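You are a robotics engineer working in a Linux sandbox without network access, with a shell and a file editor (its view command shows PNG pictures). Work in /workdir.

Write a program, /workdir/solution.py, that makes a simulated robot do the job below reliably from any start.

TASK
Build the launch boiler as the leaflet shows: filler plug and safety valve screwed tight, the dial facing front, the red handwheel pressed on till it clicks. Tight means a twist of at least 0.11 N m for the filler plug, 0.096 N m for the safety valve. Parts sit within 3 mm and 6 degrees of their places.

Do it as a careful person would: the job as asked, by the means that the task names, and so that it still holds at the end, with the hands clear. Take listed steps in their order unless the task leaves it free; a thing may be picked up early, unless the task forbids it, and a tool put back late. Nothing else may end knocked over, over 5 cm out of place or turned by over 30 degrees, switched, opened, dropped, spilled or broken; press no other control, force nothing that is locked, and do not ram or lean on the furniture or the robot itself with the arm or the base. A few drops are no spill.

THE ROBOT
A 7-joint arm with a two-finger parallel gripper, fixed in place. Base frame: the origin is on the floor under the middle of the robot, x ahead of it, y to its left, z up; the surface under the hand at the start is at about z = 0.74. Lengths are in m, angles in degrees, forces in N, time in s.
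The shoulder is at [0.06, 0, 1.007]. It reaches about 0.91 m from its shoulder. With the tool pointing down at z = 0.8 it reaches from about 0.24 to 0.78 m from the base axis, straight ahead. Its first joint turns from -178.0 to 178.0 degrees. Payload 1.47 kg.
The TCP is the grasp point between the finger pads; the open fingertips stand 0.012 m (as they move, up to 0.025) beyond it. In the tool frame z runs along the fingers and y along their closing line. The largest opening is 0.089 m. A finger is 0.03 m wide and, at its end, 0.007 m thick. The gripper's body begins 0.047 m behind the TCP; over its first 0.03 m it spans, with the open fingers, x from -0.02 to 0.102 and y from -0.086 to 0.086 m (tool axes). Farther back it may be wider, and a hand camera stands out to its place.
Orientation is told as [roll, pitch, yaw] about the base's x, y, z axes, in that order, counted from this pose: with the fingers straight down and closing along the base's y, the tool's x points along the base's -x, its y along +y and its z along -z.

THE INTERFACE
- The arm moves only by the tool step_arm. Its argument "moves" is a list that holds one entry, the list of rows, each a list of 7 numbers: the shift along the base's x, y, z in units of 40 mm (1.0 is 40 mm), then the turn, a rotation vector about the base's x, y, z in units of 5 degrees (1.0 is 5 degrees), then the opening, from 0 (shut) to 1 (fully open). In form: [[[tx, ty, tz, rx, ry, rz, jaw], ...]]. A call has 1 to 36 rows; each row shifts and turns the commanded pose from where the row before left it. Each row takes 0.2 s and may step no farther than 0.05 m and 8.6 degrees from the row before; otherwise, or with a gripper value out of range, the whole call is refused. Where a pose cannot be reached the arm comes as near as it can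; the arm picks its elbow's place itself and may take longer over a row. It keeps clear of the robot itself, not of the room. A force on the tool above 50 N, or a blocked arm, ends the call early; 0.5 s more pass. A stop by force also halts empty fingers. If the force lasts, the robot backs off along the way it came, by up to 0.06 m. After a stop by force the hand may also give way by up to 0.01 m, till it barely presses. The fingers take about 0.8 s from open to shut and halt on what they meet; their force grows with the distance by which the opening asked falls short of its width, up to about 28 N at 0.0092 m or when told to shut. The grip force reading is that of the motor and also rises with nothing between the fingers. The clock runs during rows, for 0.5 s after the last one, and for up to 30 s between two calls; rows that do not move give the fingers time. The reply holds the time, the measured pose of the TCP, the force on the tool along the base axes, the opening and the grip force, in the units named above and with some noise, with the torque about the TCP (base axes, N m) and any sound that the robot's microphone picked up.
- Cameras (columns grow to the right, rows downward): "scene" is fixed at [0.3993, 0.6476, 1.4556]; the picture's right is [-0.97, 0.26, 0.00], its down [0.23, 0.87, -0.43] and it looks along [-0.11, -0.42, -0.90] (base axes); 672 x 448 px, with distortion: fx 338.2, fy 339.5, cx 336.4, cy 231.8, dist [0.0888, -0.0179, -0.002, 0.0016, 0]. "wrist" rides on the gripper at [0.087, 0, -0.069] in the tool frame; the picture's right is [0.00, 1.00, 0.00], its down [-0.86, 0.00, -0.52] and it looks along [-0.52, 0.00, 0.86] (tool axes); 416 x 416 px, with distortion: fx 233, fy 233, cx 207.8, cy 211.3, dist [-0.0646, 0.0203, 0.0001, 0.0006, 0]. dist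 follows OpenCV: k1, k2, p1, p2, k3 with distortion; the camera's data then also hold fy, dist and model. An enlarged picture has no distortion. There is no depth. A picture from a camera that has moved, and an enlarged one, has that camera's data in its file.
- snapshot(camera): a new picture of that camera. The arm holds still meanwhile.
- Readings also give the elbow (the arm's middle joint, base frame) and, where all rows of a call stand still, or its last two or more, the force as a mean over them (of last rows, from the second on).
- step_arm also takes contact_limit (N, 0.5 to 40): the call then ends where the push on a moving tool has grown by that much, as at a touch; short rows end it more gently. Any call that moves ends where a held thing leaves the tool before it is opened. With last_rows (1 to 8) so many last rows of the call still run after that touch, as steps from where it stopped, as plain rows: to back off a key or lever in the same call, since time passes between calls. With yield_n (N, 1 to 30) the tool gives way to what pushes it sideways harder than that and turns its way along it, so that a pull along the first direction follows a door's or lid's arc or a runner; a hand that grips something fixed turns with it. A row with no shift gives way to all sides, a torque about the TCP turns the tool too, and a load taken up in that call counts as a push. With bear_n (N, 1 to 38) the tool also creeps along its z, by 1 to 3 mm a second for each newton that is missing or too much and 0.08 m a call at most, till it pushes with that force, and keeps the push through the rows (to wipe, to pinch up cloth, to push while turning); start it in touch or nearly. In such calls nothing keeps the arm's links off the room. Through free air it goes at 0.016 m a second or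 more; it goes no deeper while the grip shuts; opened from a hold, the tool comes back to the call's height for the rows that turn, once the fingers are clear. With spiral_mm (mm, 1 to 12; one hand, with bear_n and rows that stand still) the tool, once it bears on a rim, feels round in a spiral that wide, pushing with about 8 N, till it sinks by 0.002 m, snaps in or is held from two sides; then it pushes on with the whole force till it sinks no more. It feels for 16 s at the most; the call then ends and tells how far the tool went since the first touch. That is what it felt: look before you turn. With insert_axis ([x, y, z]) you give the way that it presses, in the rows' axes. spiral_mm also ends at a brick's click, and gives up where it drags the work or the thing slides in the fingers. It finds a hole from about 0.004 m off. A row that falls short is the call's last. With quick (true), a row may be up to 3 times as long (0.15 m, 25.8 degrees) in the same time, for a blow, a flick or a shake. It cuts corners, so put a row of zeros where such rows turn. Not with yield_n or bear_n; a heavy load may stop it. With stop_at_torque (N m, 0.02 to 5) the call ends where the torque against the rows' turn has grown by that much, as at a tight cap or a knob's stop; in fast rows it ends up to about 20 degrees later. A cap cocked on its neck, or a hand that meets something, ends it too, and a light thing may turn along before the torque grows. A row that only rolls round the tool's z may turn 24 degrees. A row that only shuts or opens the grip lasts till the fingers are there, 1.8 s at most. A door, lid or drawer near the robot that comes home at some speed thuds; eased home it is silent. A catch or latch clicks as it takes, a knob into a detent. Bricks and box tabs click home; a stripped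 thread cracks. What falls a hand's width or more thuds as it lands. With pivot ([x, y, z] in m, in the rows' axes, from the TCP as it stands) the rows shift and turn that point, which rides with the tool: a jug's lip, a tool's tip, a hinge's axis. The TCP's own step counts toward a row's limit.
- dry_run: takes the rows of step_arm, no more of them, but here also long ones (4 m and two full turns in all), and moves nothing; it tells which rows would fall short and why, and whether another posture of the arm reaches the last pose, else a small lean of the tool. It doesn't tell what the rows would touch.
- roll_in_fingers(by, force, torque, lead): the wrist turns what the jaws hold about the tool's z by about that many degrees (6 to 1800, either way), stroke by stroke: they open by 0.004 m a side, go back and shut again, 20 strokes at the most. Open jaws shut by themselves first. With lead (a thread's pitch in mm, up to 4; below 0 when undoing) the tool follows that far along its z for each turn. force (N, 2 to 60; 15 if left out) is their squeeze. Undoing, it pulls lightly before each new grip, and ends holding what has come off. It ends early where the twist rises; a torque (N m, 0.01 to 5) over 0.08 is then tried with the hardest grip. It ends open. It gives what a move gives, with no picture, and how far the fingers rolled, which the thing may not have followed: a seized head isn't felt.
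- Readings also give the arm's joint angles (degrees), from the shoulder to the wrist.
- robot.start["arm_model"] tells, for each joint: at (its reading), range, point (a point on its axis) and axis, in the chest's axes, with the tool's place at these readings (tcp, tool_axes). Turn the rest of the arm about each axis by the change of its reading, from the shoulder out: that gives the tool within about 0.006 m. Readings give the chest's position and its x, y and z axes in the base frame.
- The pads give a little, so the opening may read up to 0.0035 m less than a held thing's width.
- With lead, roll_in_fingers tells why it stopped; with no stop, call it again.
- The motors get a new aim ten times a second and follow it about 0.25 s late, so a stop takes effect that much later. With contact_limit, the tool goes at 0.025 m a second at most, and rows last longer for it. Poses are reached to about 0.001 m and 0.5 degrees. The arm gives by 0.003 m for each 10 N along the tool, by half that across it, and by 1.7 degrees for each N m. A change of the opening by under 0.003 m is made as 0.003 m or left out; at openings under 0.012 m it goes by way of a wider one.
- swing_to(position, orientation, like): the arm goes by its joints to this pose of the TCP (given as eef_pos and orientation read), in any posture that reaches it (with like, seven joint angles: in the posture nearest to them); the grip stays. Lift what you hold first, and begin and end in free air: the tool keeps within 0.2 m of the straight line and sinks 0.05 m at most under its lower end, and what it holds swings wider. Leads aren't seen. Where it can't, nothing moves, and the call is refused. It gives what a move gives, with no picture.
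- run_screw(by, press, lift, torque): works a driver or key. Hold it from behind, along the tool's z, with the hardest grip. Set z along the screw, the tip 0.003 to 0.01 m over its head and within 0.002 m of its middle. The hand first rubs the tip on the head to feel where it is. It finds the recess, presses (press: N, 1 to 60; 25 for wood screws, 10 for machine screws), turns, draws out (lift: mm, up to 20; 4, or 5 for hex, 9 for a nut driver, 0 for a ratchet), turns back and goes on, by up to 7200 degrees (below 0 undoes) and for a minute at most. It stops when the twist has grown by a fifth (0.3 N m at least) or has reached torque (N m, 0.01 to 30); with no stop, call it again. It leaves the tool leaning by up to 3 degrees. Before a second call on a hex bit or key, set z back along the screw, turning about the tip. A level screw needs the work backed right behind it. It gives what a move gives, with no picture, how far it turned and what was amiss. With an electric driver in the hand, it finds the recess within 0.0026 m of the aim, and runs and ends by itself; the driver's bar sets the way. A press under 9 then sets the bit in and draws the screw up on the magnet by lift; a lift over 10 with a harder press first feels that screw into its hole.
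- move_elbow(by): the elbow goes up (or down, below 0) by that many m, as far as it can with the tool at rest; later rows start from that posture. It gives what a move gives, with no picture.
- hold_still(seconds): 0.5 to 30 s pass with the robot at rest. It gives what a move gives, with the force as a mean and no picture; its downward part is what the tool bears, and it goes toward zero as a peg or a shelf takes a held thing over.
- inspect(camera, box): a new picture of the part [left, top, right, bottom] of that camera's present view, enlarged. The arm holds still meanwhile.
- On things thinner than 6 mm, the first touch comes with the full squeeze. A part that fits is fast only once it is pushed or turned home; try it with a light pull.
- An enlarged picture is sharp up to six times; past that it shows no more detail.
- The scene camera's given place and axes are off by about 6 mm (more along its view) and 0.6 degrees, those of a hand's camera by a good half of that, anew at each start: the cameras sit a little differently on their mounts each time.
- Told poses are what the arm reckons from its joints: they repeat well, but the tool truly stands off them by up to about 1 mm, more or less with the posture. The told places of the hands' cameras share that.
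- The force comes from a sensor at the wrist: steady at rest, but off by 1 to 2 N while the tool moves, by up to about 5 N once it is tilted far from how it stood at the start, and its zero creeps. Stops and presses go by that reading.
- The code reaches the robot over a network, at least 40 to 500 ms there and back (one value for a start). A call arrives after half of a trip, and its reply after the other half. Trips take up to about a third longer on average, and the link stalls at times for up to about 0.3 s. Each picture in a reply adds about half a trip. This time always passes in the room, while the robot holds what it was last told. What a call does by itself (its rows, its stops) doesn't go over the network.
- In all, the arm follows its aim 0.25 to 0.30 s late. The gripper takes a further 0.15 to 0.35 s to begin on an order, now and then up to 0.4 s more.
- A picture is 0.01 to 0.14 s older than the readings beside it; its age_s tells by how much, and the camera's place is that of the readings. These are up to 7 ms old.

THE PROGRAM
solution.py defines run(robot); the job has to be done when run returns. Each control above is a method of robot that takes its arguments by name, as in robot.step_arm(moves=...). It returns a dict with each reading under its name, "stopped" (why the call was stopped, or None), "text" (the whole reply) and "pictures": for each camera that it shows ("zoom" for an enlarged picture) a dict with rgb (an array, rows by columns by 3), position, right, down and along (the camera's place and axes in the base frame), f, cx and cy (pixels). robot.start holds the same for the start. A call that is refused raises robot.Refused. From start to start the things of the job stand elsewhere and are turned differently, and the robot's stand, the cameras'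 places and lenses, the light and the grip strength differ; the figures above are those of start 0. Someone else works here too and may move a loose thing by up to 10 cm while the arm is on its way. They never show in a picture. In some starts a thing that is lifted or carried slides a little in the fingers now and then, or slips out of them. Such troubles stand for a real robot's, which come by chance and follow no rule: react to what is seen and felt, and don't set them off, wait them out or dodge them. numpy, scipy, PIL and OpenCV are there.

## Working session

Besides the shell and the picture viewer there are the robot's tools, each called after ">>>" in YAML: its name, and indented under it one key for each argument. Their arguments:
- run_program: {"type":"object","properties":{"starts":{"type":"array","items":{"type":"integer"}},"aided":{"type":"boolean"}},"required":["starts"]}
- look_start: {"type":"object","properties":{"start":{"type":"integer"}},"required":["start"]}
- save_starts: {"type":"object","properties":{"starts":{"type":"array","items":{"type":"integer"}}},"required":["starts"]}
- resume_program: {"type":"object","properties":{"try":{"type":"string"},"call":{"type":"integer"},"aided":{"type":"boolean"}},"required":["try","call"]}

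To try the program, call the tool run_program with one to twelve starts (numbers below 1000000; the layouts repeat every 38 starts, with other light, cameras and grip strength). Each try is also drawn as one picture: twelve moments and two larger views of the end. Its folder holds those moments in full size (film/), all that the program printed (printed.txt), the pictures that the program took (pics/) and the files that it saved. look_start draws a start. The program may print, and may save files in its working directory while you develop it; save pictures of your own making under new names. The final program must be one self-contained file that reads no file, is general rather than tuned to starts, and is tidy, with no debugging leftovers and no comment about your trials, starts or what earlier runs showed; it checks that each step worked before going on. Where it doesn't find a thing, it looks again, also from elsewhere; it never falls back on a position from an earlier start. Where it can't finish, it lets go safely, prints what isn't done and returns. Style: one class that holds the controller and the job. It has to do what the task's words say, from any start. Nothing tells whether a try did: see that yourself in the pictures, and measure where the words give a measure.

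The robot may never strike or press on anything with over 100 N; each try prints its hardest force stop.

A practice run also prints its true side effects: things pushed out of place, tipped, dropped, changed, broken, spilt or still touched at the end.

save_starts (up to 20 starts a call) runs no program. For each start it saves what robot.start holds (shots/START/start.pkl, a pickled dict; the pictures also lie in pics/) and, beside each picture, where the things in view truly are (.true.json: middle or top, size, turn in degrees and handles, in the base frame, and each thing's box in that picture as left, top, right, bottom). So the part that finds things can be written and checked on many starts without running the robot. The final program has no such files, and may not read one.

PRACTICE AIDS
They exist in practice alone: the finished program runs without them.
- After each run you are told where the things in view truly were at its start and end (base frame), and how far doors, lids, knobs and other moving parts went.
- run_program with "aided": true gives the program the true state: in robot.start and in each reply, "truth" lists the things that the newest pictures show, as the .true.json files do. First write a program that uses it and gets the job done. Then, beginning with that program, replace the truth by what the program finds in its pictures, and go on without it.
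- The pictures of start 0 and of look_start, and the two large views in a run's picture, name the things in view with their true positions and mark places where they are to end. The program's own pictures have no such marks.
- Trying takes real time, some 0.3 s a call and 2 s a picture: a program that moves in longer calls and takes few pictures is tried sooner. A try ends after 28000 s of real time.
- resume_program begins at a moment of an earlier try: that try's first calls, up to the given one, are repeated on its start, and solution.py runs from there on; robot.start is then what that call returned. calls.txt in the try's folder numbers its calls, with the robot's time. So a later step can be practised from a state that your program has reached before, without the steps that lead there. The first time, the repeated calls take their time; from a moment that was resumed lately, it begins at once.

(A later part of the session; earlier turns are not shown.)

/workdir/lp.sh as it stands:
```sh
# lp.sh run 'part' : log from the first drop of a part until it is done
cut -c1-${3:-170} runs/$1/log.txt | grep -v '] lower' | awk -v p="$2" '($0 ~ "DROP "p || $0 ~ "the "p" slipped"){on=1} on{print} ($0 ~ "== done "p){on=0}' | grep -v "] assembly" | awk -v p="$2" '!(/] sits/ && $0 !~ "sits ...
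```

```bash
cd /workdir && sed -n 800,1110p src/50_control.py
```

```text
            force, away = self.force - self.unloaded, (self.tool @ self.held.grip - goal)[:3, 3]
            bearing = force[2] > 0.55 * push
            stalls, last = (stalls + 1) * (bearing and away[2] > last - 0.25), away[2]
            self.trail.append('%.1f,%.1f,%.1f:%.1f,%.1f,%.1f' % (*away, *force))  # DEV
            if away[2] < -4 or bearing and away[2] < min(2.2, entry / 2.5) or stalls > 1 and not rocking:
                break
            free = np.linalg.norm(force) < 1 and away[2] > entry - 1
            aside = -away[:2].clip(-1.5, 1.5) if free else (force[:2] / 4).clip(-0.6, 0.6)
            down = np.clip((push - force[2]) / 2.2, -1, 2) + free * (away[2] > entry + 4)
            rock = goal @ rocking.pop(0) @ inverse(goal) if stalls > 1 else np.eye(4)
            self.follow([shift(*aside, -down) @ rock @ self.aim], step=1.6, rest=2)
        self.say('lower', *self.trail); self.trail.clear()  # DEV

    def weigh(self):
        """Notes the force on the tool at rest and out of touch."""
        self.follow([self.aim], rest=2)
        self.unloaded = self.force

    def bear_down(self, force, rows=8, **options):
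        reading = float(np.clip(force + self.unloaded[2], 1, 38))
        self.step(self.rows_to([self.aim] * rows, self.aim), bear_n=reading, insert_axis=[0, 0, -1], **options)

    def ease(self):
        """Takes the load off the tool."""
        force = self.force - self.unloaded
        if np.linalg.norm(force) > 1.5:
            self.follow([pose((force - Z * min(1.0, force[2])) / (6, 6, 3)) @ self.aim], step=1.6, rest=2)

    def set_down(self, goal, opening):
        """Puts the held part down at a pose other than its seat."""
        part = self.held
        self.travel(shift(z=25 + KINDS[part.kind].entry) @ goal @ inverse(part.grip), 25)
        try:
            self.check_grip(part)
        except Setback as setback:
            print(setback)
        self.follow([shift(z=18) @ goal @ inverse(part.grip)], step=4, contact_limit=4)
        self.weigh()
        self.lower(goal, 9, 3.0)
        self.ease()
        self.let_go(opening)
        if part.kind in LOOSE and part.T[2, 2] > 0.9:
            middle = moved(part.T, part.shape.middle)
            upright = swing(part.T[:3, 2], Z) @ pose(rotation=part.T[:3, :3])
            part.T = self.resting(part, (*middle[:2], moved(part.T, part.shape.cloud)[:, 2].min()), upright)

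    # -------------------------------------------------------------- setting parts in

    def hosts(self, part):
        """What a part sits on."""
        return [self.things[name] for name in (HOSTS[part.name], 'separator top')[:1 + (part.kind == 'bend')]]

    def seat(self, part):
        """The pose in which a part is set in: the bend spans two unions, and screws and wheel stand proud at first."""
        hosts = self.hosts(part)
        T = hosts[0].T @ SEATS[part.name]
        if part.kind == 'bend':
            near, far = moved(T, (-20, 0, 0)), moved(hosts[1].T, (0, 0, 17))
            return pose((*(near + far)[:2] / 2, T[2, 3])) @ turn(Z, heading(far - near))
        return T @ shift(z=PROUD.get(part.kind, 0))

    def carry_along(self, thing, T):
        """Gives a thing a new pose, and takes along what is built on it."""
        change, thing.T = T @ inverse(thing.T), T
        for other in self.things.values():
            if other.host == thing.name:
                self.carry_along(other, change @ other.T)

    def sight_round(self, point, *subjects, views=(), detail=None):
        """Looks at the assembly round a point, and corrects the poses of what is built to how the arm finds them from here."""
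        views = [*views, self.look(point + 130 * sphere(20) * (1, 1, 0.3), detail)]
        bedplate, barrel = self.things['bedplate'], self.things['barrel']
        built = list({thing.name: thing for thing in (bedplate, barrel, *subjects) if thing is bedplate or thing.host}.values())
        things = [[thing.shape, thing.T, self.prepare(views, thing), PLAY.get(thing.kind, SNUG)] for thing in built]
        lens = fit_lens(things, [view for thing in things for view in thing[2]], self.lens, (4, 2.5, 1.5, 1, 0.7, 0.5), (1.0, 0.1))
        supports, counts = np.transpose([edge_support(*thing[:3]) for thing in things])
        change = views[0].told @ self.lens @ inverse(views[0].told @ lens)
        middle = subjects[0].T[:3, 3]
        change = pose(moved(change, middle)) @ turn(Z, rotation_vector(change)[2]) @ pose(-middle)
        self.say('assembly', (moved(change, middle) - middle).round(1), 'yaw %.2f' % rotation_vector(change)[2], *['%s %s s%.2f n%d' % (b.name, (departure(b.T, t[1])[:3]).round(1), s, n) for b, t, s, n in zip(built, things, supports, counts)])  # DEV
        if counts[supports > 0.35].sum() > 60:
            for thing, (_, T, _, _), support in zip(built, things, supports):
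                self.carry_along(thing, change @ T if support > 0.35 else thing.T)
        for thing, support, count in zip(built, supports, counts):
            if thing is not bedplate and thing is subjects[0] and support < 0.3 and count > 150:
                self.shaken = True
                raise Setback(f'the {thing.name} was not made out')

    def hover(self, part, plan):
        """Brings the held part just over its seat and aims by sight; gives the seat."""
        above = shift(z=KINDS[part.kind].entry + 12)
        for attempt in range(3):
            tool = above @ self.seat(part) @ plan.spin @ inverse(part.grip)
            if attempt and apart(tool, self.aim) < 3:
                break
            self.travel(tool, 25)
            view = self.check_grip(part)
            self.sight_round(self.seat(part)[:3, 3], *self.hosts(part), views=[view])
        goal = self.seat(part) @ plan.spin
        if self.room_at(goal @ inverse(part.grip), plan.release, self.obstacles()) < -0.5:
            raise Setback(f'the {part.name} has slid too far in the fingers')
        self.settle_at(above @ goal @ inverse(part.grip), 0.6)
        return goal

    def set_in(self, part, plan):
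        """Takes the held part to its seat, works it in and lets it go."""
        entry = KINDS[part.kind].entry
        self.clicked &= part.kind != 'wheel'
        for attempt in range(4):
            goal = self.hover(part, plan)
            self.weigh()
            self.lower(goal, entry)
            if attempt > 1 and self.height_over(goal) > entry - 2:
                self.bear_down(8, 3, spiral_mm=2.5)
                self.lower(goal, entry)
            away, lowest = (self.tool @ part.grip - goal)[:3, 3], -5 if (self.force - self.unloaded)[2] > 2 else -3
            entered = lowest < away[2] < (max(2, entry - 2.5) if attempt else max(2, entry / 2.5)) and np.linalg.norm(away[:2]) < 3.5
            self.say('seated' if entered else 'STUCK', self.where(inverse(goal) @ self.tool @ part.grip, 1), self.force - self.unloaded)  # DEV
            self.ease()
            if entered:
                self.let_go(plan.release)
                part.T = goal
                return
            self.follow([shift(z=entry + 12 - self.height_over(goal)) @ self.tool], step=3)
        raise Setback(f'the {part.name} did not go in')

    def sits(self, part, T, view):
        """Whether the view shows a part at the pose, and not plainly raised or cocked; None if too little of it is in sight."""
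        own = self.prepare([view], part)
        count = len(edges_in_view(part.shape, T, own[0])[0])
        if count < 0.25 * len(visible_edges(part.shape, moved(inverse(T), view.T[:3, 3]))[0]):
            return None
        give = (1.5 if part.kind == 'barrel' else 0.5, 0.5, 2, 2, 2, 30 if KINDS[part.kind].round else 2)
        guesses = [np.eye(4), shift(z=4)] + [about(part.shape.middle, turn(axis, angle)) @ shift(z=3)
                                             for axis in (X, Y) for angle in (6, -6)]
        fits = [fitted(part.kind, T @ guess, own, (2.5, 1.5, 1, 0.7, 0.5), give) for guess in guesses]
        fits.append(fitted(part.kind, T, own, (1.2, 0.7, 0.5), np.divide(give, 8)))
        there = max((one.support for one in fits if self.misfit(part, T, one.T) < 2.2), default=0)
        one = max(fits, key=lambda one: one.support)  # DEV
        self.say('sits', part.name, 's%.2f n%d' % (there, count), 'best %.2f' % one.support, self.where(inverse(T) @ one.T, 1))  # DEV
        return there > max(0.45, max(one.support for one in fits) - 0.12)

    def misfit(self, part, place, T):
        """How far a pose is from a place, in mm or in steps of two degrees; a round part may be turned at will."""
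        turned = np.linalg.norm(rotation_vector(inverse(place) @ T))
        angle = angle_between(place[:3, 2], T[:3, 2]) if KINDS[part.kind].round else turned
        return max(np.linalg.norm(moved(place, part.shape.middle) - moved(T, part.shape.middle)), angle / 2)

    def nearest_place(self, part):
        """The pose in its seat that comes nearest to the part's own."""
        traits, seat = KINDS[part.kind], self.seat(part)
        return min((about_middle(part.kind, seat @ spin, flip) for spin in traits.turns for flip in traits.flips),
                   key=lambda place: apart(place, part.T))

    def is_placed(self, part):
        return self.misfit(part, self.nearest_place(part), part.T) <= 2.2 + PROUD.get(part.kind, 0)

    def check_seat(self, part):
        """Makes sure by sight that a part is in its seat, and counts it as built."""
        host = self.hosts(part)[0]
        for azimuth in (45, -45, 0):
            middle = moved(part.T, part.shape.middle)
            self.go_to_viewpoint(middle, heading(middle) + azimuth, 50, 170 + part.shape.reach, subject=part)
            self.sight_round(middle, host, detail=0.55)
            place = self.nearest_place(part)
            view = self.look_at(part, place)
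            if any(self.sits(part, shift(z=-sunk) @ place, view) for sunk in {0, PROUD.get(part.kind, 0)}):
                part.T, part.host = place, host.name
                return
        raise Setback(f'the {part.name} does not sit in its place')

    def come_down_on(self, part, height, width):
        """Brings the fingertips, opened to the width, straight down to 4 mm over a height on a part that is set in."""
        top = inverse(part.T) @ self.seat(part) @ shift(z=height + tip_reach(width))
        grips = [top @ turn(Z, angle) @ TOOL_DOWN for angle in range(0, 360, 30)]
        postures = [(joints_for(self.arm, part.T @ grip), grip) for grip in grips]
        grip = min(postures, key=lambda one: np.inf if one[0] is None else abs(one[0][6] + 60))[1]
        self.set_opening(width + 10 * (part.kind in TWISTS))
        self.travel(shift(z=40) @ part.T @ grip)
        self.sight_round(part.T[:3, 3], *self.hosts(part))
        if not self.feel_to(shift(z=4) @ part.T @ grip, 4):
            self.follow([shift(z=30) @ self.tool], step=10)
            raise Setback(f'the fingers met something on the way to the {part.name}')
        return part.T @ grip

    def tighten(self, part):
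        """Screws a part that stands in its bush down until it takes well over the twist that is asked for."""
        width, height = {'plug': (22, 11), 'valve': (16, 9)}[part.kind]
        tool = self.come_down_on(part, height, width)
        self.settle_at(tool)
        for _ in range(2):
            try:
                stopped = self.note(self.robot.roll_in_fingers(by=1500, torque=1.45 * TWISTS[part.kind], lead=1.0))['stopped'] or ''
            except self.robot.Refused as refusal:
                stopped = str(refusal)
            if stopped:
                break
        self.say('roll', self.where(inverse(tool) @ self.tool, 1), self.joints[6], stopped, self.reply.get('fingers rolled'), self.reply['text'].partition('heard')[2])  # DEV
        self.let_go(width + 10)
        if 'torque asked' not in stopped:
            raise Setback(f'the {part.name} did not come tight')

    def press_home(self, part):
        """Presses the wheel down with the fingertips, harder each time, until it clicks."""
        tool = self.come_down_on(part, part.shape.high[2], 8)
        self.settle_at(shift(z=4) @ tool)
        self.weigh()
        self.follow([shift(z=-6) @ tool], step=1, contact_limit=3)
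        self.say('touch', (self.tool - tool)[:3, 3].round(1), self.force - self.unloaded)  # DEV
        for force in (14, 21, 28, 36):
            if not self.clicked and (self.tool - tool)[2, 3] > -6:
                self.bear_down(force, 6)
                self.say('press', force, (self.tool - tool)[:3, 3].round(1), self.force - self.unloaded, self.clicked)  # DEV
        self.follow([shift(z=8) @ self.tool], step=2, rest=0)
        self.follow([shift(z=35) @ self.aim], step=12)
        if not self.clicked:
            raise Setback(f'the {part.name} did not click')

    # -------------------------------------------------------------- the job as a whole

    def advance(self, part):
        """Takes a part one move nearer to being built in."""
        self.tag = part.name  # DEV
        views = self.locate(part)
        if not self.is_placed(part):
            plan = self.plan(part)
            if plan is None:
                self.push(part)
                return
            self.say('plan', part.name, 'via' if plan.spin is None else 'final', 'cost %.1f pitch %.0f w%.0f open %.0f/%.0f' % (plan.cost, plan.pitch, plan.width, plan.opening, plan.release), 'tip', moved(inverse(plan.grip), Z * tip_reach(plan.width)).round(1), 'lean %.0f %.0f' % tuple(angle_between((T @ inverse(plan.grip))[:3, 2], -Z) for T in (plan.start, plan.goal)))  # DEV
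            part.tried_holds[plan.width, plan.pitch] += 0.4
            self.pick(part, plan, views)
            if plan.spin is None:
                self.set_down(plan.goal, plan.release)
                return
            self.set_in(part, plan)
            if not self.is_placed(part):
                return
        self.check_seat(part)
        if part.kind in TWISTS:
            self.tighten(part)
        elif part.kind == 'wheel':
            self.press_home(part)
        part.T, part.done, self.dead_ends = shift(z=-PROUD.get(part.kind, 0)) @ part.T, True, []
        self.checkpoint(part.name)  # DEV

    def review(self):
        """Looks the boiler over from several sides, and takes parts that are plainly not in their places as loose again."""
        self.tag = 'review'  # DEV
        self.shaken, bedplate = False, self.things['bedplate']
        verdicts = {part.name: [] for part in self.things.values() if part.done}
        for azimuth in (45, -45, 0):
            doubtful = [self.things[name] for name, seen in verdicts.items() if not any(seen)]
            if not doubtful:
                break
            middle = moved(bedplate.T, (30, 0, 60))
            self.go_to_viewpoint(middle, heading(middle) + azimuth, 50, 300)
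            self.sight_round(middle, bedplate, detail=0.55)
            for part in doubtful:
                verdicts[part.name].append(self.sits(part, part.T, self.look_at(part, part.T)))
        for name, seen in verdicts.items():
            part = self.things[name]
            if not any(seen) and seen.count(False) > 1 and part.doubts < 2:
                print(f'the {name} seems to be out of its place')
                part.done, part.host, part.doubts = False, None, part.doubts + 1

    def unfinished(self):
        return [name for name, _, _ in STEPS if name not in self.things or not self.things[name].done]

    def build(self):
        """Works through the leaflet's steps, trying each again after a setback, and looks the result over."""
        self.tag = 'cal'  # DEV
        self.find_bedplate()
        self.tag = 'sweep'  # DEV
        self.survey()
        while self.unfinished():
            part = self.things[self.unfinished()[0]]
            part.tries += 1
            if part.tries > 20 or part.searches > 14:
                raise Setback(f'the {part.name} could not be put in its place')
            try:
                if self.held is not None:
                    self.set_down(self.held.T, self.held.room)
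                if not self.shaken:
                    part.host = None
                    self.advance(part)
                if self.shaken or not self.unfinished():
                    self.review()
            except Setback as setback:
                print(setback)
                if self.destination is not None:
                    self.dead_ends.append(self.destination)

    def finish(self):
        """Lets go of what is still held, takes the hand clear and tells what is not done."""
        try:
            if self.held is not None:
                self.set_down(self.held.T, self.held.room)
        except Setback as setback:
            print(setback)
        try:
            if self.held is not None:
                self.follow([shift(z=self.table - self.tool[2, 3]) @ self.tool], step=4, contact_limit=3)
                self.let_go(self.held.room)
            self.rise()
        except Setback as setback:
            print(setback)
        print('not done: ' + ', '.join(self.unfinished()) if self.unfinished() else 'the boiler is built')
```

```bash
cd /workdir && cut -c1-200 runs/028_start223/log.txt | grep -v '] lower' | tail -40; echo; sh lp.sh 028_start224 bend 170 | head -70; ls runs/028_start223 runs/028_start224
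```

```text
there is no grip for the funnel top
[1153 2333s p226] located funnel top (75.0 97.7 0.2 | 0.2 89.8 41.8) s0.96 i0.93 o0.00 moved 0.1
there is no grip for the funnel top
[1160 2380s p228] off by [-0.2  -0.1   1.64 -0.   -0.    0.01]
[1163 2383s p229] located funnel top (75.1 97.8 0.2 | 0.1 -96.6 46.0) s0.97 i0.88 o0.00 moved 0.1
there is no grip for the funnel top
[1172 2435s p232] located funnel top (75.0 97.8 0.2 | 0.1 130.2 48.2) s0.95 i0.92 o0.00 moved 0.1
there is no grip for the funnel top
[1180 2484s p235] located funnel top (75.0 97.8 0.4 | 0.1 86.9 46.8) s0.96 i0.93 o0.00 moved 0.2
there is no grip for the funnel top
[1188 2531s p238] located funnel top (75.0 97.9 0.2 | 0.1 -98.9 49.1) s0.97 i0.88 o0.00 moved 0.2
there is no grip for the funnel top
[1197 2583s p241] located funnel top (74.9 97.7 0.3 | 0.1 150.1 51.8) s0.95 i0.91 o0.00 moved 0.2
there is no grip for the funnel top
[1206 2633s p244] located funnel top (74.7 97.7 0.5 | 0.1 47.2 51.8) s0.96 i0.93 o0.00 moved 0.3
there is no grip for the funnel top
[1214 2680s p247] located funnel top (75.0 97.9 0.1 | 0.1 -97.0 52.2) s0.98 i0.89 o0.00 moved 0.5
there is no grip for the funnel top
[1217 2720s p247] off by [ 1.45 -0.32  0.38 -0.    0.   -0.  ]
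[1224 2733s p250] located funnel top (74.8 97.7 0.4 | 0.2 129.8 50.0) s0.96 i0.91 o0.00 moved 0.4
there is no grip for the funnel top
[1232 2782s p253] located funnel top (74.9 97.7 0.2 | 0.2 88.0 50.3) s0.96 i0.92 o0.00 moved 0.2
there is no grip for the funnel top
[1239 2826s p256] located funnel top (75.0 97.7 0.2 | 0.3 123.3 50.3) s0.90 i0.77 o0.00 moved 0.0
there is no grip for the funnel top
[1247 2872s p259] located funnel top (75.0 97.8 0.2 | 0.1 -104.0 52.6) s0.97 i0.89 o0.00 moved 0.1
there is no grip for the funnel top
[1250 2912s p259] off by [ 1.45 -0.44  0.1  -0.    0.    0.  ]
[1258 2926s p262] located funnel top (74.7 97.7 0.2 | 0.1 161.0 46.1) s0.96 i0.92 o0.00 moved 0.3
there is no grip for the funnel top
[1266 2975s p265] located funnel top (75.1 97.5 0.2 | 0.2 65.9 46.9) s0.96 i0.93 o0.00 moved 0.4
there is no grip for the funnel top
[1273 3019s p268] located funnel top (74.9 97.5 0.5 | 0.2 126.4 46.9) s0.90 i0.71 o0.00 moved 0.4
there is no grip for the funnel top
[1281 3065s p271] located funnel top (75.0 97.8 0.2 | 0.1 -107.0 45.2) s0.97 i0.89 o0.00 moved 0.4
there is no grip for the funnel top
[1291 3119s p274] located funnel top (75.1 97.6 0.2 | 0.1 133.6 42.5) s0.96 i0.92 o0.00 moved 0.2
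there is no grip for the funnel top
the funnel top could not be put in its place
not done: funnel top

the bend slipped out of the fingers
[1329 2598s p256] found bend (285.7 -194.4 0.6 | 92.1 -151.1 119.7) s0.54 i0.66 o0.00
[1337 2622s p259] located bend (283.8 -195.2 2.0 | 93.4 -150.8 120.5) s0.69 i0.75 o0.01 moved 2.2
[1337 2622s p259] push (224.6 -229.0 15.6 | 180.0 173.1 -150.0) (242.0 -219.0 15.5 | 180.0 173.1 -150.0)
[1362 2665s p262] found bend (302.4 -194.0 0.5 | 90.4 -155.9 114.2) s0.53 i0.69 o0.01
[1369 2689s p264] off by [ 0.45  0.75 -1.41 -0.   -0.    0.  ]
[1372 2692s p265] located bend (302.0 -193.9 -1.8 | 88.9 -155.7 114.0) s0.70 i0.77 o0.01 moved 1.7
[1372 2692s p265] push (233.7 -212.2 22.6 | 180.0 173.1 180.0) (253.7 -212.2 22.6 | 180.0 173.1 180.0)
[1393 2728s p268] found bend (317.9 -191.0 -0.0 | 90.1 -154.8 115.2) s0.57 i0.70 o0.01
[1400 2748s p271] located bend (317.3 -191.0 -1.8 | 87.8 -154.5 114.8) s0.69 i0.77 o0.01 moved 0.9
[1400 2748s p271] push (249.3 -216.0 23.8 | 160.0 90.0 -0.0) (269.3 -216.0 23.8 | 160.0 90.0 -0.0)
[1406 2771s p271] stopped: stopped in row 5: the force on the tool changed by as much as was asked; the commanded pose now lies on the row's line, as far along as the too
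[1429 2806s p274] found bend (318.2 -191.0 3.1 | 92.2 -154.5 116.4) s0.52 i0.67 o0.02
[1436 2823s p277] located bend (317.9 -190.5 -1.6 | 88.3 -153.7 115.8) s0.67 i0.77 o0.01 moved 3.1
[1436 2823s p277] push (258.8 -213.4 27.2 | 155.0 -90.0 -90.0) (278.8 -213.4 27.2 | 155.0 -90.0 -90.0)
[1442 2851s p277] stopped: stopped in row 7: the force on the tool changed by as much as was asked; the commanded pose now lies on the row's line, as far along as the too
[1453 2869s p278] off by [-0.33  1.65 -0.06 -0.    0.    0.  ]
[1464 2888s p280] found bend (307.8 -200.4 -1.3 | 82.6 -178.5 89.0) s0.47 i0.67 o0.01
[1473 2915s p283] located bend (307.2 -199.6 -2.7 | 82.8 -176.4 91.1) s0.67 i0.75 o0.01 moved 1.6
there is no grip for the bend
[1476 2932s p283] off by [-0.12  0.48 -1.42 -0.    0.01  0.  ]
[1484 2944s p286] located bend (307.1 -199.2 -3.0 | 82.7 -176.1 91.5) s0.66 i0.76 o0.01 moved 0.4
there is no grip for the bend
[1494 2977s p289] located bend (307.0 -200.2 -2.4 | 82.9 -176.9 90.6) s0.65 i0.74 o0.00 moved 0.9
there is no grip for the bend
[1503 3001s p292] located bend (306.4 -200.4 0.2 | 90.5 -177.4 92.8) s0.71 i0.73 o0.02 moved 1.1
there is no grip for the bend
[1510 3018s p295] located bend (306.5 -200.4 -0.8 | 88.2 -176.9 92.5) s0.66 i0.74 o0.01 moved 0.3
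there is no grip for the bend
[1519 3042s p298] located bend (307.0 -199.8 -5.0 | 81.9 -176.5 90.8) s0.71 i0.78 o0.00 moved 1.6
there is no grip for the bend
[1527 3065s p301] located bend (306.8 -199.8 -4.8 | 81.1 -176.6 90.3) s0.67 i0.77 o0.00 moved 0.6
there is no grip for the bend
[1534 3084s p304] located bend (307.0 -199.2 -2.9 | 82.7 -176.1 91.5) s0.63 i0.76 o0.01 moved 1.2
there is no grip for the bend
[1542 3108s p307] located bend (307.2 -199.6 -1.4 | 84.0 -176.4 91.6) s0.60 i0.73 o0.01 moved 0.9
there is no grip for the bend
[1551 3137s p310] located bend (307.0 -200.1 -2.5 | 83.4 -176.7 91.0) s0.65 i0.74 o0.00 moved 0.9
there is no grip for the bend
[1559 3159s p313] located bend (306.7 -200.9 -1.9 | 83.7 -177.4 90.4) s0.60 i0.75 o0.01 moved 0.7
there is no grip for the bend
[1567 3181s p316] located bend (306.9 -199.1 -3.5 | 82.3 -176.4 91.1) s0.63 i0.76 o0.01 moved 1.7
there is no grip for the bend
[1574 3200s p319] located bend (307.0 -200.0 -3.6 | 82.5 -176.7 90.8) s0.70 i0.77 o0.00 moved 0.8
there is no grip for the bend
[1582 3219s p322] located bend (306.6 -200.3 -2.7 | 82.6 -176.7 90.8) s0.63 i0.76 o0.00 moved 0.9
there is no grip for the bend
the bend could not be put in its place
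not done: bend, funnel, funnel top
runs/028_start223:
calls.txt
film
film.png
log.pkl
log.txt
pics
printed.txt
solution.py

runs/028_start224:
calls.txt
film
film.png
log.pkl
log.txt
pics
printed.txt
solution.py
```

```bash
cd /workdir && cat src/20_kit.py && cat src/25_robot.py
```

```text
# ------------------------------------------------------------------ the kit

def wall(a, b, side, height):
    """A socket's wall from a to b, 3 mm thick to the given side, with a lead-in on its inner face."""
    a, b = (np.array([*p, 0.0]) for p in ((a, b) if side > 0 else (b, a)))
    along = unit(b - a)
    return prism([(0, 0), (3, 0), (3, height), (1.3, height), (0, height - 1.8)], 0, np.linalg.norm(b - a), 'brass',
                 pose(a, np.c_[np.cross(Z, along), Z, along]), spacing=2.5)


def bedplate_model():
    solids = [SLAB, lathe([(21.9, 0), (21.9, 6.6), (19.7, 6.6), (18.4, 4.6), (18.4, 0)], 'brass', shift(156.6))]
    for s in (1, -1):
        solids.append(wall((s * 42.6, -18.5), (s * 42.6, 18.5), -s, 6))
        for u in (1, -1):
            solids += [wall((s * 62.3 + u * 6.4, -39.5), (s * 62.3 + u * 6.4, 39.5), -u, 10),
                       wall((s * 62.3 - 6.4, u * 36.5), (s * 62.3 + 6.4, u * 36.5), u, 10),
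                       wall((s * 32.5, u * 15.5), (s * 42.6, u * 15.5), u * s, 6)]
            solids += [wall((s * 34.6, u * 31.2 + w * 2.3), (s * 50.7, u * 31.2 + w * 2.3), w * s, 8.8) for w in (1, -1)]
    return model(*solids, grain=4)


def barrel_model():
    lengthwise = turn(Y, 90)
    solids = [lathe([(0, -96), (23, -95), (27, -92), (27, 73)], 'copper', lengthwise, smooth=(1, 3)),
              lathe([(27, 73), (27, 106), (22.5, 109.4), (0, 109.4)], 'black', lengthwise, smooth=(0,)),
              block((-89.8, -75.2), (-7.3, 7.3), (22, 36.1), 'brass'),
              lathe([(10, 24), (10, 36), (6, 36), (6, 27)], 'brass', shift(-42.7), smooth=(0,)),
              lathe([(8.4, 24), (8.4, 36), (4.4, 36), (4.4, 27)], 'brass', shift(3.5), smooth=(0,)),
              lathe([(16, 20), (16, 30), (9, 30), (9, 40.6), (7.5, 42.3), (0, 42.3)], 'brass', shift(46.5), smooth=(0,)),
              lathe([(15, 20), (15, 30), (0, 30)], 'black', shift(89.6), smooth=(0,)),
              lathe([(9, 30), (9, 42.7), (7.5, 44.4), (0, 44.4)], 'steel', shift(89.6)),
              lathe([(0, 0.3), (6.8, 0.3), (6.8, 17.3), (4.7, 17.3), (3.5, 15.8), (3.5, 9)], 'brass', shift(116.7))]
    for s in (1, -1):
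        solids.append(lathe([(27, -2.5), (29.5, -1.4), (29.5, 1.4), (27, 2.5)], 'brass', shift(s * 72.6) @ lengthwise))
        solids += [block((s * 56, s * 68), (u * 25, u * 35), (-5.4, -0.6), 'brass') for u in (1, -1)]
    return model(*solids, grain=4)


def burner_model():
    collars = [lathe([(8, 16.5), (8, 24), (7.3, 24), (6.3, 23), (6.3, 17.5), (0, 17.5)], 'brass', shift(x)) for x in (-24, 24)]
    return model(block((-42, 42), (-15, 15), (0, 16.5), 'brass'), *collars, lathe([(4.7, 16.5), (4.7, 20.5), (0, 20.5)], 'brass'))


def saddle_model():
    hollow = [(27 * np.sin(a), 63.2 - 27 * np.cos(a)) for a in np.linspace(1, -1, 9) * np.arccos(5.2 / 27)]
    return model(prism([(-36, 0), (36, 0), (36, 58), *hollow, (-36, 58)], -6, 6, 'black', turn(Z, 90) @ turn(X, 90),
                       smooth=range(4, 11), fan=(0, 2)))


def shield_model():
    holes = [lathe([(3.75, 2), (3.75, -2)], 'steel', pose(centre) @ turn(X, 90)) for centre in HOLES]
    return model(block((-50, 50), (-2, 2), (0, 50), 'steel'), *holes)


def dial_model():
    case = shift(z=37) @ turn(X, 90)
    return model(lathe([(0, -6.1), (14.1, -6.1), (15, -5.2), (15, 5.2), (14.1, 6.1), (13.1, 6.1)], 'brass', case),
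                 lathe([(13.1, 6.1), (0, 6.1)], 'white', case, smooth=(0,)),
                 lathe([(3, 13.5), (3, 23)], 'brass', smooth=(1,)), hexagon(11.6, 9.6, 13.5, 'brass'),
                 block((-4, 4), (-4, 4), (0, 9.6), 'brass'))


def bend_model():
    solids = []
    for s in (1, -1):
        corner = [(s * (10 + 10 * np.cos(a)), 0, 37 + 10 * np.sin(a)) for a in np.radians([0, 30, 60, 90])]
        path = [(s * 20, 0, 18), *corner, (0, 0, 47)]
        solids += [rod(a, b, 3, 'copper') for a, b in zip(path, path[1:])]
        solids += [hexagon(10, 9, 18, 'brass', shift(s * 20)), lathe([(0, 0), (3, 0), (3, 9)], 'copper', shift(s * 20))]
    return model(*solids)


def rack_model():
    """The holders on the board, in the board's frame: on its top, under the middle of the bedplate's sockets."""
    solids = [lathe([(outer, 0), (outer, 9), (inner, 9), (inner, 2), (0, 2)], 'brown', shift(x, y))
              for x, y, outer, inner in ((236.9, -23.2, 12, 6), (236.9, -91.3, 11, 4.5),
                                         (277.3, -167, 10, 3.5), (317.3, -167, 10, 3.5))]
    for s in (1, -1):
        solids += [block((300.2 + s * 4.3, 300.2 + s * 12.3), (-35.6, -11), (0, 9), 'brown'),
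                   block((296, 304.4), (-23.3 + s * 4.3, -23.3 + s * 12.3), (0, 9), 'brown')]
        solids += [block((x + s * 6.4, x + s * 11), (20, 60), (0, 8), 'brown') for x in (-158, -216.5)]
        solids += [block((-243.2 + s * 50.5, -243.2 + s * 55), (y - 10, y + 10), (0, 9), 'brown') for y in (-51.5, -103)]
        for u in (1, -1):
            solids += [block((-243.2 + s * 35, -243.2 + s * 55), (y + u * 2.3, y + u * 6.5), (0, 9), 'brown') for y in (-51.5, -103)]
            solids += [block((31 + s * 56, 31 + s * 68), (-146 + u * 28, -146 + u * 36), (0, 28), 'brown'),
                       block((31 + s * 28, 31 + s * 44), (-146 + u * 27.5, -146 + u * 38), (0, 20), 'brown')]
    return model(*solids)


BOARD_THICKNESS = 12
HOLES = np.array([(x, 0, 31 if x % 18 else 17) for x in range(-36, 37, 9)], float)
SLAB = block((-102.3, 186.6), (-55, 55), (-12, 0), 'grey', spacing=4)
# Until the table has been looked over, the arm stays clear of this cover over the parts and the leaflet.
UNSEEN = np.array([(x, y, max(95, 1.75 * (y - 110))) for x in range(-420, 480, 15) for y in range(-250, 270, 8)], float)
# The middle and the half sizes of the room that the boiler takes up, in the board's frame.
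BOILER = (40, 0, 80), (150, 55, 70)
SHAPES = {
    'board': model(block((-328.2, 412.5), (-202.8, 107.4), (-BOARD_THICKNESS, 0), 'wood', spacing=4), grain=1000),
    'leaflet': model(block((-210, 210), (0, 2), (0, 297), 'white', spacing=6), grain=8),
    'racks': rack_model(),
    'bedplate': bedplate_model(),
    'barrel': barrel_model(),
    'burner': burner_model(),
    'saddle': saddle_model(),
    'dial': dial_model(),
    'bend': bend_model(),
    'shield': shield_model(),
    'wick': model(lathe([(0, 0), (5, 0), (6, 1), (6, 15), (5, 16), (0, 16)], 'white'), grain=2),
    'plug': model(lathe([(0, 0), (5.5, 0), (5.5, 7), (9, 7), (9, 10), (11, 10), (11, 22), (0, 22)], 'brass')),
    'valve': model(lathe([(0, 0), (4, 0), (4, 7.4)], 'brass'), hexagon(15.2, 7.4, 19.1, 'brass'),
                   lathe([(5.9, 19.1), (5.9, 31.7), (3.7, 33.7), (1.4, 33.7)], 'brass'),
                   lathe([(1.4, 33.7), (1.4, 38.5), (2.5, 38.5), (2.5, 41), (0, 41)], 'steel'), grain=2),
    'dome': model(lathe([(0, 14), (9.3, 14), (9.3, 1.4), (10.5, 0), (15, 0), (15, 19), (14.1, 24), (12.1, 27.8),
                         (9.3, 30.3), (6, 31.5), (6, 33), (3, 33)], 'brass', smooth=(5, 6, 7, 8)),
                  lathe([(3, 33), (3, 41.1), (2.2, 42), (0, 42)], 'steel')),
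    'wheel': model(lathe([(12.5, 0), (14.5, 0), (16, 1.5), (16, 7.3), (14.5, 8.8), (12.5, 8.8), (11.5, 7.8), (11.5, 1), (12.5, 0)],
                         'red', smooth=(8,)),
                   lathe([(3.1, 0), (6.6, 0), (6.6, 8.8), (3.1, 8.8), (3.1, 0)], 'red', smooth=(4,))),
    'separator': model(lathe([(0, 0), (16.9, 0), (18, 1.1), (18, 62), (17, 62), (16, 60.9), (16, 3), (0, 3)], 'brass')),
    'separator top': model(lathe([(0, 0), (14.4, 0), (15.6, 1.2), (15.6, 7), (19, 7), (19, 11.9), (18, 13), (8, 13)], 'black'),
                           lathe([(8, 13), (8, 25.3), (7.4, 26), (4.8, 26), (3.5, 24.5), (3.5, 17), (0, 17)], 'brass', smooth=(0,))),
    'funnel': model(lathe([(9.2, 1.3), (10.5, 0), (14.8, 0), (14.8, 3.3), (11.2, 3.3), (11.2, 80), (10.4, 80), (9.2, 78.7),
                           (9.2, 1.3)], 'black', smooth=(8,))),
    'funnel top': model(lathe([(7.2, 0), (8.2, 0), (8.9, 0.7), (8.9, 7.3), (11.6, 7.3), (11.6, 9.6), (15, 13), (15, 21),
                               (12.9, 21), (7.2, 12), (7.2, 0)], 'copper', smooth=(10,))),
}


def across(axis, width, height=0.0):
    """Two places on a part that the fingers can close on: along the axis, about a point at this height on the part's z."""
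    return SimpleNamespace(axis=axis, width=width, level=height * axis[2] + width / 2)


def endwise(length):
    return across(Z, length, length / 2)


def traits(paint, rivals, lands, entry, turns=24, ends=1):
    """What the job needs to know of a kind of part.

    rivals: how many patches of its paint are tried as its place; lands: where it can be held; entry: how deep it goes
    into its place; turns, ends: in how many turns about z, and with how many ends up, it fits."""
    flips = (np.eye(4), turn(X, 180))[:ends]
    return SimpleNamespace(paint=paint, rivals=rivals, lands=lands, entry=entry, round=turns > 2,
                           turns=[turn(Z, 360 * k / turns) for k in range(turns)], flips=flips)


KINDS = {
    'burner': traits('brass', 6, [across(Y, 30), across(X, 84)], 6, turns=2),
    'wick': traits('white', 8, [across(Y, 12), endwise(16)], 6, ends=2),
    'saddle': traits('black', 5, [across(X, 12), across(Y, 72), endwise(58)], 10, turns=2),
    'shield': traits('steel', 0, [across(Y, 4), endwise(50)], 8.4, turns=2),
    'barrel': traits('copper', 3, [across(turn(X, roll)[:3, 1], 54) for roll in np.arange(-67.5, 91, 22.5)], 22, turns=1),
    'plug': traits('brass', 16, [across(Y, 22)], 3.8),
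    'valve': traits('brass', 18, [across(Y, 15.2), across(X, 17.55), across(Y, 11.8), across(X, 11.8)], 3.8, turns=6),
    'dome': traits('brass', 12, [across(Y, 30)], 12.3),
    'dial': traits('brass', 14, [across(Y, 12.2), endwise(52)]
                   + [across(turn(Y, a)[:3, 0], 30, 37) for a in (0, 22.5, -22.5, 45, -45)], 9, turns=1),
    'wheel': traits('red', 2, [across(Y, 32), endwise(8.8)], 5.5, ends=2),
    'separator': traits('brass', 7, [across(Y, 36), endwise(62)], 6.6),
    'separator top': traits('black', 6, [across(Y, 16), across(Y, 38), endwise(26)], 7),
    'bend': traits('copper', 6, [across(Y, 6), across(X, 46), across(X, 51.55)], 9, turns=2),
    'funnel': traits('black', 6, [across(Y, 22.4)], 14.4),
    'funnel top': traits('copper', 5, [across(Y, 30), endwise(21)], 7.3),
}
# The leaflet's steps in their order: each part, what it sits on, and where.
STEPS = [
    ('burner', 'bedplate', shift(0, 0, 0.2)),
    ('wick 1', 'burner', shift(-24, 0, 18.2)),
    ('wick 2', 'burner', shift(24, 0, 18.2)),
    ('saddle 1', 'bedplate', shift(62.2, 0, 0.3)),
    ('saddle 2', 'bedplate', shift(-62.2, 0, 0.3)),
    ('shield 1', 'bedplate', shift(0, 31.1, 0.3)),
    ('shield 2', 'bedplate', shift(0, -31.1, 0.3)),
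    ('barrel', 'bedplate', shift(0, 0, 63.7)),
    ('plug', 'barrel', shift(-42.7, 0, 29.4)),
    ('valve', 'barrel', shift(3.5, 0, 29.3)),
    ('dome', 'barrel', shift(46.5, 0, 30.2)),
    ('dial', 'barrel', shift(-82.5, 0, 27.7)),
    ('wheel', 'dome', shift(0, 0, 34.4)),
    ('separator', 'bedplate', shift(156.6, 0, 0.4)),
    ('separator top', 'separator', shift(0, 0, 55.2)),
    ('bend', 'barrel', shift(136.65, 0, 8.3)),
    ('funnel', 'barrel', shift(89.6, 0, 30.6)),
    ('funnel top', 'funnel', shift(0, 0, 72)),
]
HOSTS = {name: host for name, host, _ in STEPS}
SEATS = {name: seat for name, _, seat in STEPS}
# How far (mm along x, y, z; degrees about them) a built part may be from where it is thought to be.
PLAY = {'bedplate': (1e-3,) * 6, 'barrel': (1.5, 0.2, 0.1, 0.1, 0.02, 0.1), 'burner': (0.5, 0.5, 0.02, 0.02, 0.02, 0.5)}
SNUG = (0.2, 0.2, 0.02, 0.1, 0.1, 0.1)
# How far a part stands over its place until it is screwed or pressed home, and the twists (N m) that count as tight.
PROUD = {'plug': 2.9, 'valve': 3.2, 'wheel': 2.0}
TWISTS = {'plug': 0.11, 'valve': 0.096}
# The parts that start in holders of their own, and where those are on the board.
RACKED = {'saddle 1': shift(-158, 40), 'saddle 2': shift(-216.5, 40), 'shield 1': shift(-243.2, -51.5),
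          'shield 2': shift(-243.2, -103), 'barrel': shift(31, -146, 33.2), 'bend': shift(297.3, -167, 2)}
LOOSE = [name.rstrip(' 12') for name, _, _ in STEPS if name not in RACKED]
# ------------------------------------------------------------------ hand and arm

OPEN = 88.9
TOOL_DOWN = pose(rotation=np.diag([-1.0, 1.0, -1.0]))


def tip_reach(width):
    """How far the fingertips stand beyond the TCP; they swing on links."""
    return np.sqrt(55 ** 2 - (width / 2 - 9) ** 2) - 29.8


def finger_boxes(width):
    """One finger's pad, plate and rib, as (x, y, z) ranges in the tool's frame."""
    y, z = width / 2, tip_reach(width)
    return [((-14.5, 14.5), (y, y + 2), (z - 39.2, z - 2.1)), ((-15.7, 15.7), (y + 2, y + 6.9), (z - 41, z)),
            ((-7.7, 7.7), (y + 6.9, y + 13.8), (z - 38, z - 11))]


def hand_boxes(width):
    """The half of the hand that lies at positive y, from the finger to the wrist."""
    y, z = width / 2, tip_reach(width)
    return np.array(finger_boxes(width) + [
        ((-16, 16), (y + 1, y + 19), (z - 56, z - 36)), ((-16, 16), (min(y, 12), y + 19), (-60, z - 50)),
        ((-16, 16), (0, y + 42), (-100, z - 54)), ((-24, 24), (0, 55), (-77, -47)), ((-39, 39), (0, 60), (-150, -77)),
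        ((-52, 52), (0, 66), (-290, -150)), ((66, 118), (0, 19), (-112, -57)), ((30, 80), (0, 9), (-135, -75)),
        ((-58, -30), (0, 28), (-118, -76))])


@lru_cache(64)
def hand_model(width, boxes=8):
    return model(*[block(x, np.multiply(y, s), z, 'black', spacing=1.8 if boxes <= 3 else 30)
                   for x, y, z in hand_boxes(width)[:boxes] for s in (1, -1)], grain=1000)


def hand_gaps(tool, width, cloud, offsets=np.zeros((1, 3)), boxes=slice(None), most=15.0):
    """The least distance between the points and the hand, for each offset along its x and z; below zero if inside it."""
    p = np.float32(tool[:3, :3].T @ cloud.T - (tool[:3, 3] @ tool[:3, :3])[:, None])
    p[1] = abs(p[1])
    ranges, offsets = np.float32(hand_boxes(width)[boxes]), np.float32(offsets)
    wide = ranges + np.c_[offsets.min(0) - most, offsets.max(0) + most]
    p = p[:, ((p > wide[..., :1].min(0)) & (p < wide[..., 1:].max(0))).all(0)]
    gaps = np.full(len(offsets), most)
    for box, bounds in zip(ranges, wide):
        near = p[:, ((p > bounds[:, :1]) & (p < bounds[:, 1:])).all(0)] - box.mean(1, keepdims=True)
        if near.size:
            half = (box[:, 1] - box[:, 0]) / 2
            x, z = (abs(near[k] - offsets[:, k, None]) - half[k] for k in (0, 2))
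            gaps = np.minimum(gaps, np.maximum(np.maximum(x, z, out=x), abs(near[1]) - half[1], out=x).min(1))
    return gaps


@lru_cache(64)
def hand_corners(width):
    corners = np.array([np.meshgrid(*box) for box in hand_boxes(width)]).reshape(-1, 3, 8).transpose(0, 2, 1).reshape(-1, 3)
    return np.vstack([corners, corners * (1, -1, 1)])


def arm_model(start):
    told = start['arm_model']
    chest = pose(np.array(start['chest position']) * 1000, np.array(start['chest axes']).T)
    limits = np.array(told['range'], float) + (4, -4)
    limits[3] = 26, 166
    tool = pose(np.array(told['tcp']) * 1000, Rotation.from_matrix(np.array(told['tool_axes']).T).as_matrix())
    return SimpleNamespace(at=np.array(told['at']), limits=limits, points=moved(chest, np.array(told['point']) * 1000),
                           axes=unit(np.array(told['axis']) @ chest[:3, :3].T), tool=chest @ tool)


def forward(arm, joints):
    """The tool's pose, and a point and the axis of each joint."""
    R, t = np.eye(3), np.zeros(3)
    points, axes = np.empty((7, 3)), np.empty((7, 3))
    for k, vector in enumerate(arm.axes * np.radians(joints - arm.at)[:, None]):
        points[k], axes[k] = R @ arm.points[k] + t, R @ arm.axes[k]
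        R = R @ cv2.Rodrigues(vector)[0]
        t = points[k] - R @ arm.points[k]
    return pose(t, R) @ arm.tool, points, axes


def joints_for(arm, tool, seed=None):
    """Joint angles that reach the pose with the elbow up, or None."""
    if seed is None:
        wrist = tool[:3, 3] - 250 * tool[:3, 2] - arm.points[0]
        joints = np.array([heading(wrist), 10, 0, 110, 0, 60, 0.0])
        rest = forward(arm, joints)[0][:3, :3].T @ tool[:3, :3]
        joints[6] = heading((rest[0, 0] + rest[1, 1], rest[1, 0] - rest[0, 1]))
    else:
        joints = np.array(seed, float)
    ease = np.array([1, 1, 0.4, 1, 1, 1, 1])
    for _ in range(30):
        now, points, axes = forward(arm, joints)
        error = np.r_[tool[:3, 3] - now[:3, 3], 300 * cv2.Rodrigues(tool[:3, :3] @ now[:3, :3].T)[0].ravel()]
        if np.linalg.norm(error) < 0.3:
            if seed is None:
                joints[6] = (joints[6] + 180) % 360 - 180
            return joints if arm.limits[6, 0] < joints[6] < arm.limits[6, 1] else None
        J = np.vstack([np.cross(axes, now[:3, 3] - points).T, 300 * axes.T]) * ease
        step = ease * (J.T @ np.linalg.solve(J @ J.T + 30 * np.eye(6), error))
        joints += np.degrees(step) * min(1, 0.5 / abs(step).max())
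        joints[:6] = np.clip(joints[:6], *arm.limits[:6].T)
    return None


def awkwardness(joints):
    """How near a posture comes to the limits of the wrist and elbow, and to the wrist's dead point."""
    if joints is None:
        return np.inf
    return (max(0, abs(joints[6]) - 130) / 20 + max(0, 45 - joints[3]) / 20 + max(0, joints[3] - 152) / 10
            + max(0, 25 - joints[5]) / 12 + max(0, abs(joints[4]) - 60) / 30)


def lean_cost(tool):
    """What it costs to lean the tool from straight down."""
    lean = np.degrees(np.arccos(np.clip(-tool[2, 2], -1, 1)))
    return (lean / 45) ** 2 if lean < 85 else np.inf


def between(a, b, step=12.0, step_degrees=4.0):
    """Poses on the straight way from a to b, with b but without a."""
    way, vector = b[:3, 3] - a[:3, 3], cv2.Rodrigues(b[:3, :3] @ a[:3, :3].T)[0].ravel()
    count = max(1, int(np.ceil(max(np.linalg.norm(way) / step, np.degrees(np.linalg.norm(vector)) / step_degrees))))
    return [pose(a[:3, 3] + way * s, cv2.Rodrigues(vector * s)[0] @ a[:3, :3]) for s in np.arange(1, count + 1) / count]


def poses_on(way):
    """Poses on a way of straight legs, without its first."""
    return [T for a, b in zip(way, way[1:]) for T in between(a, b)]


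def land_points(kind, axis, width, level):
    """Points midway between two pads that close on a part along the axis at the given width, where they touch it."""
    shape = SHAPES[kind]
    ends = np.stack([shape.faces, np.roll(shape.faces, 1, 1)], 2).reshape(-1, 2, 3)
    points = [np.linspace(a, b, int(2 * np.linalg.norm(b - a)) + 1) for a, b in ends[(abs(ends @ axis - level) < 0.03).all(1)]]
    points.append(shape.skin[(abs(shape.skin @ axis - level) < 0.03) & (shape.skin_normals @ axis > 0.999)])
    points = (np.vstack(points) - axis * width / 2) * (Z if KINDS[kind].round and axis is not Z else 1)
    return np.unique(np.round(2 * points) / 2, axis=0)


@lru_cache(None)
def holds(kind):
    """The ways to hold a part. Each is an attitude of the tool in the part's frame, with the offsets that suit it."""
    shape, found = SHAPES[kind], []
    heft = 1.0 if kind == 'barrel' else 0.25
    for place in KINDS[kind].lands:
        axis, width = place.axis, place.width
        land, tip = land_points(kind, axis, width, place.level), tip_reach(width)
        middle = shape.middle + axis * ((land[0] - shape.middle) @ axis)
        pitches = np.arange(-172.5, 181, 7.5)
        if KINDS[kind].round:
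            pitches = [90] if axis is Z else pitches[pitches >= 0]
        for pitch in pitches:
            frame = pose(middle) @ turn(axis, pitch) @ swing(Y, axis) @ TOOL_DOWN
            p, own = moved(inverse(frame), land), moved(inverse(frame), shape.cloud)
            xs = np.arange(-30, 31, 3.0) if shape.reach > 25 else np.arange(-20, 21, 2.0)
            offsets = np.array([(x, 0, z - tip) for x in xs for z in p[:, 2].min() + np.r_[4:16:1.0, 16:38:3.0]])
            across, behind = abs(p[:, 0] - offsets[:, :1]), tip + offsets[:, 2:] - p[:, 2]
            touch = np.float32((across < 13.5) & (behind > 3) & (behind < 38))
            count = np.maximum(touch.sum(1, keepdims=True), 1)
            centre = touch @ p / count
            span = np.sqrt(12 * np.maximum(touch @ p ** 2 / count - centre ** 2, 1e-6).sum(1))
            good = (span > 2.4) & (hand_gaps(frame, width, shape.cloud, offsets, slice(3, None), 4.0) > 2.5)
            for point in own[abs(own[:, 1]) > width / 2 + 0.4]:
                good &= (abs(point[0] - offsets[:, 0]) > 16) | (abs(tip + offsets[:, 2] - point[2] - 20.5) > 21)
            depth = np.maximum(tip + offsets[:, 2] - centre[:, 2], 3)
            costs = (3 + heft * np.linalg.norm(centre, axis=1)) / span + abs(centre[:, 0] - offsets[:, 0]) / 60 + 1 / (depth - 2.3)
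            if good.any():
                found += [SimpleNamespace(frame=frame @ side, axis=axis, width=width, pitch=pitch, costs=costs[good],
                                          offsets=moved(side, offsets[good]), centres=moved(side, centre[good]))
                          for side in (turn(Z, 0), turn(Z, 180))]
    return found
```

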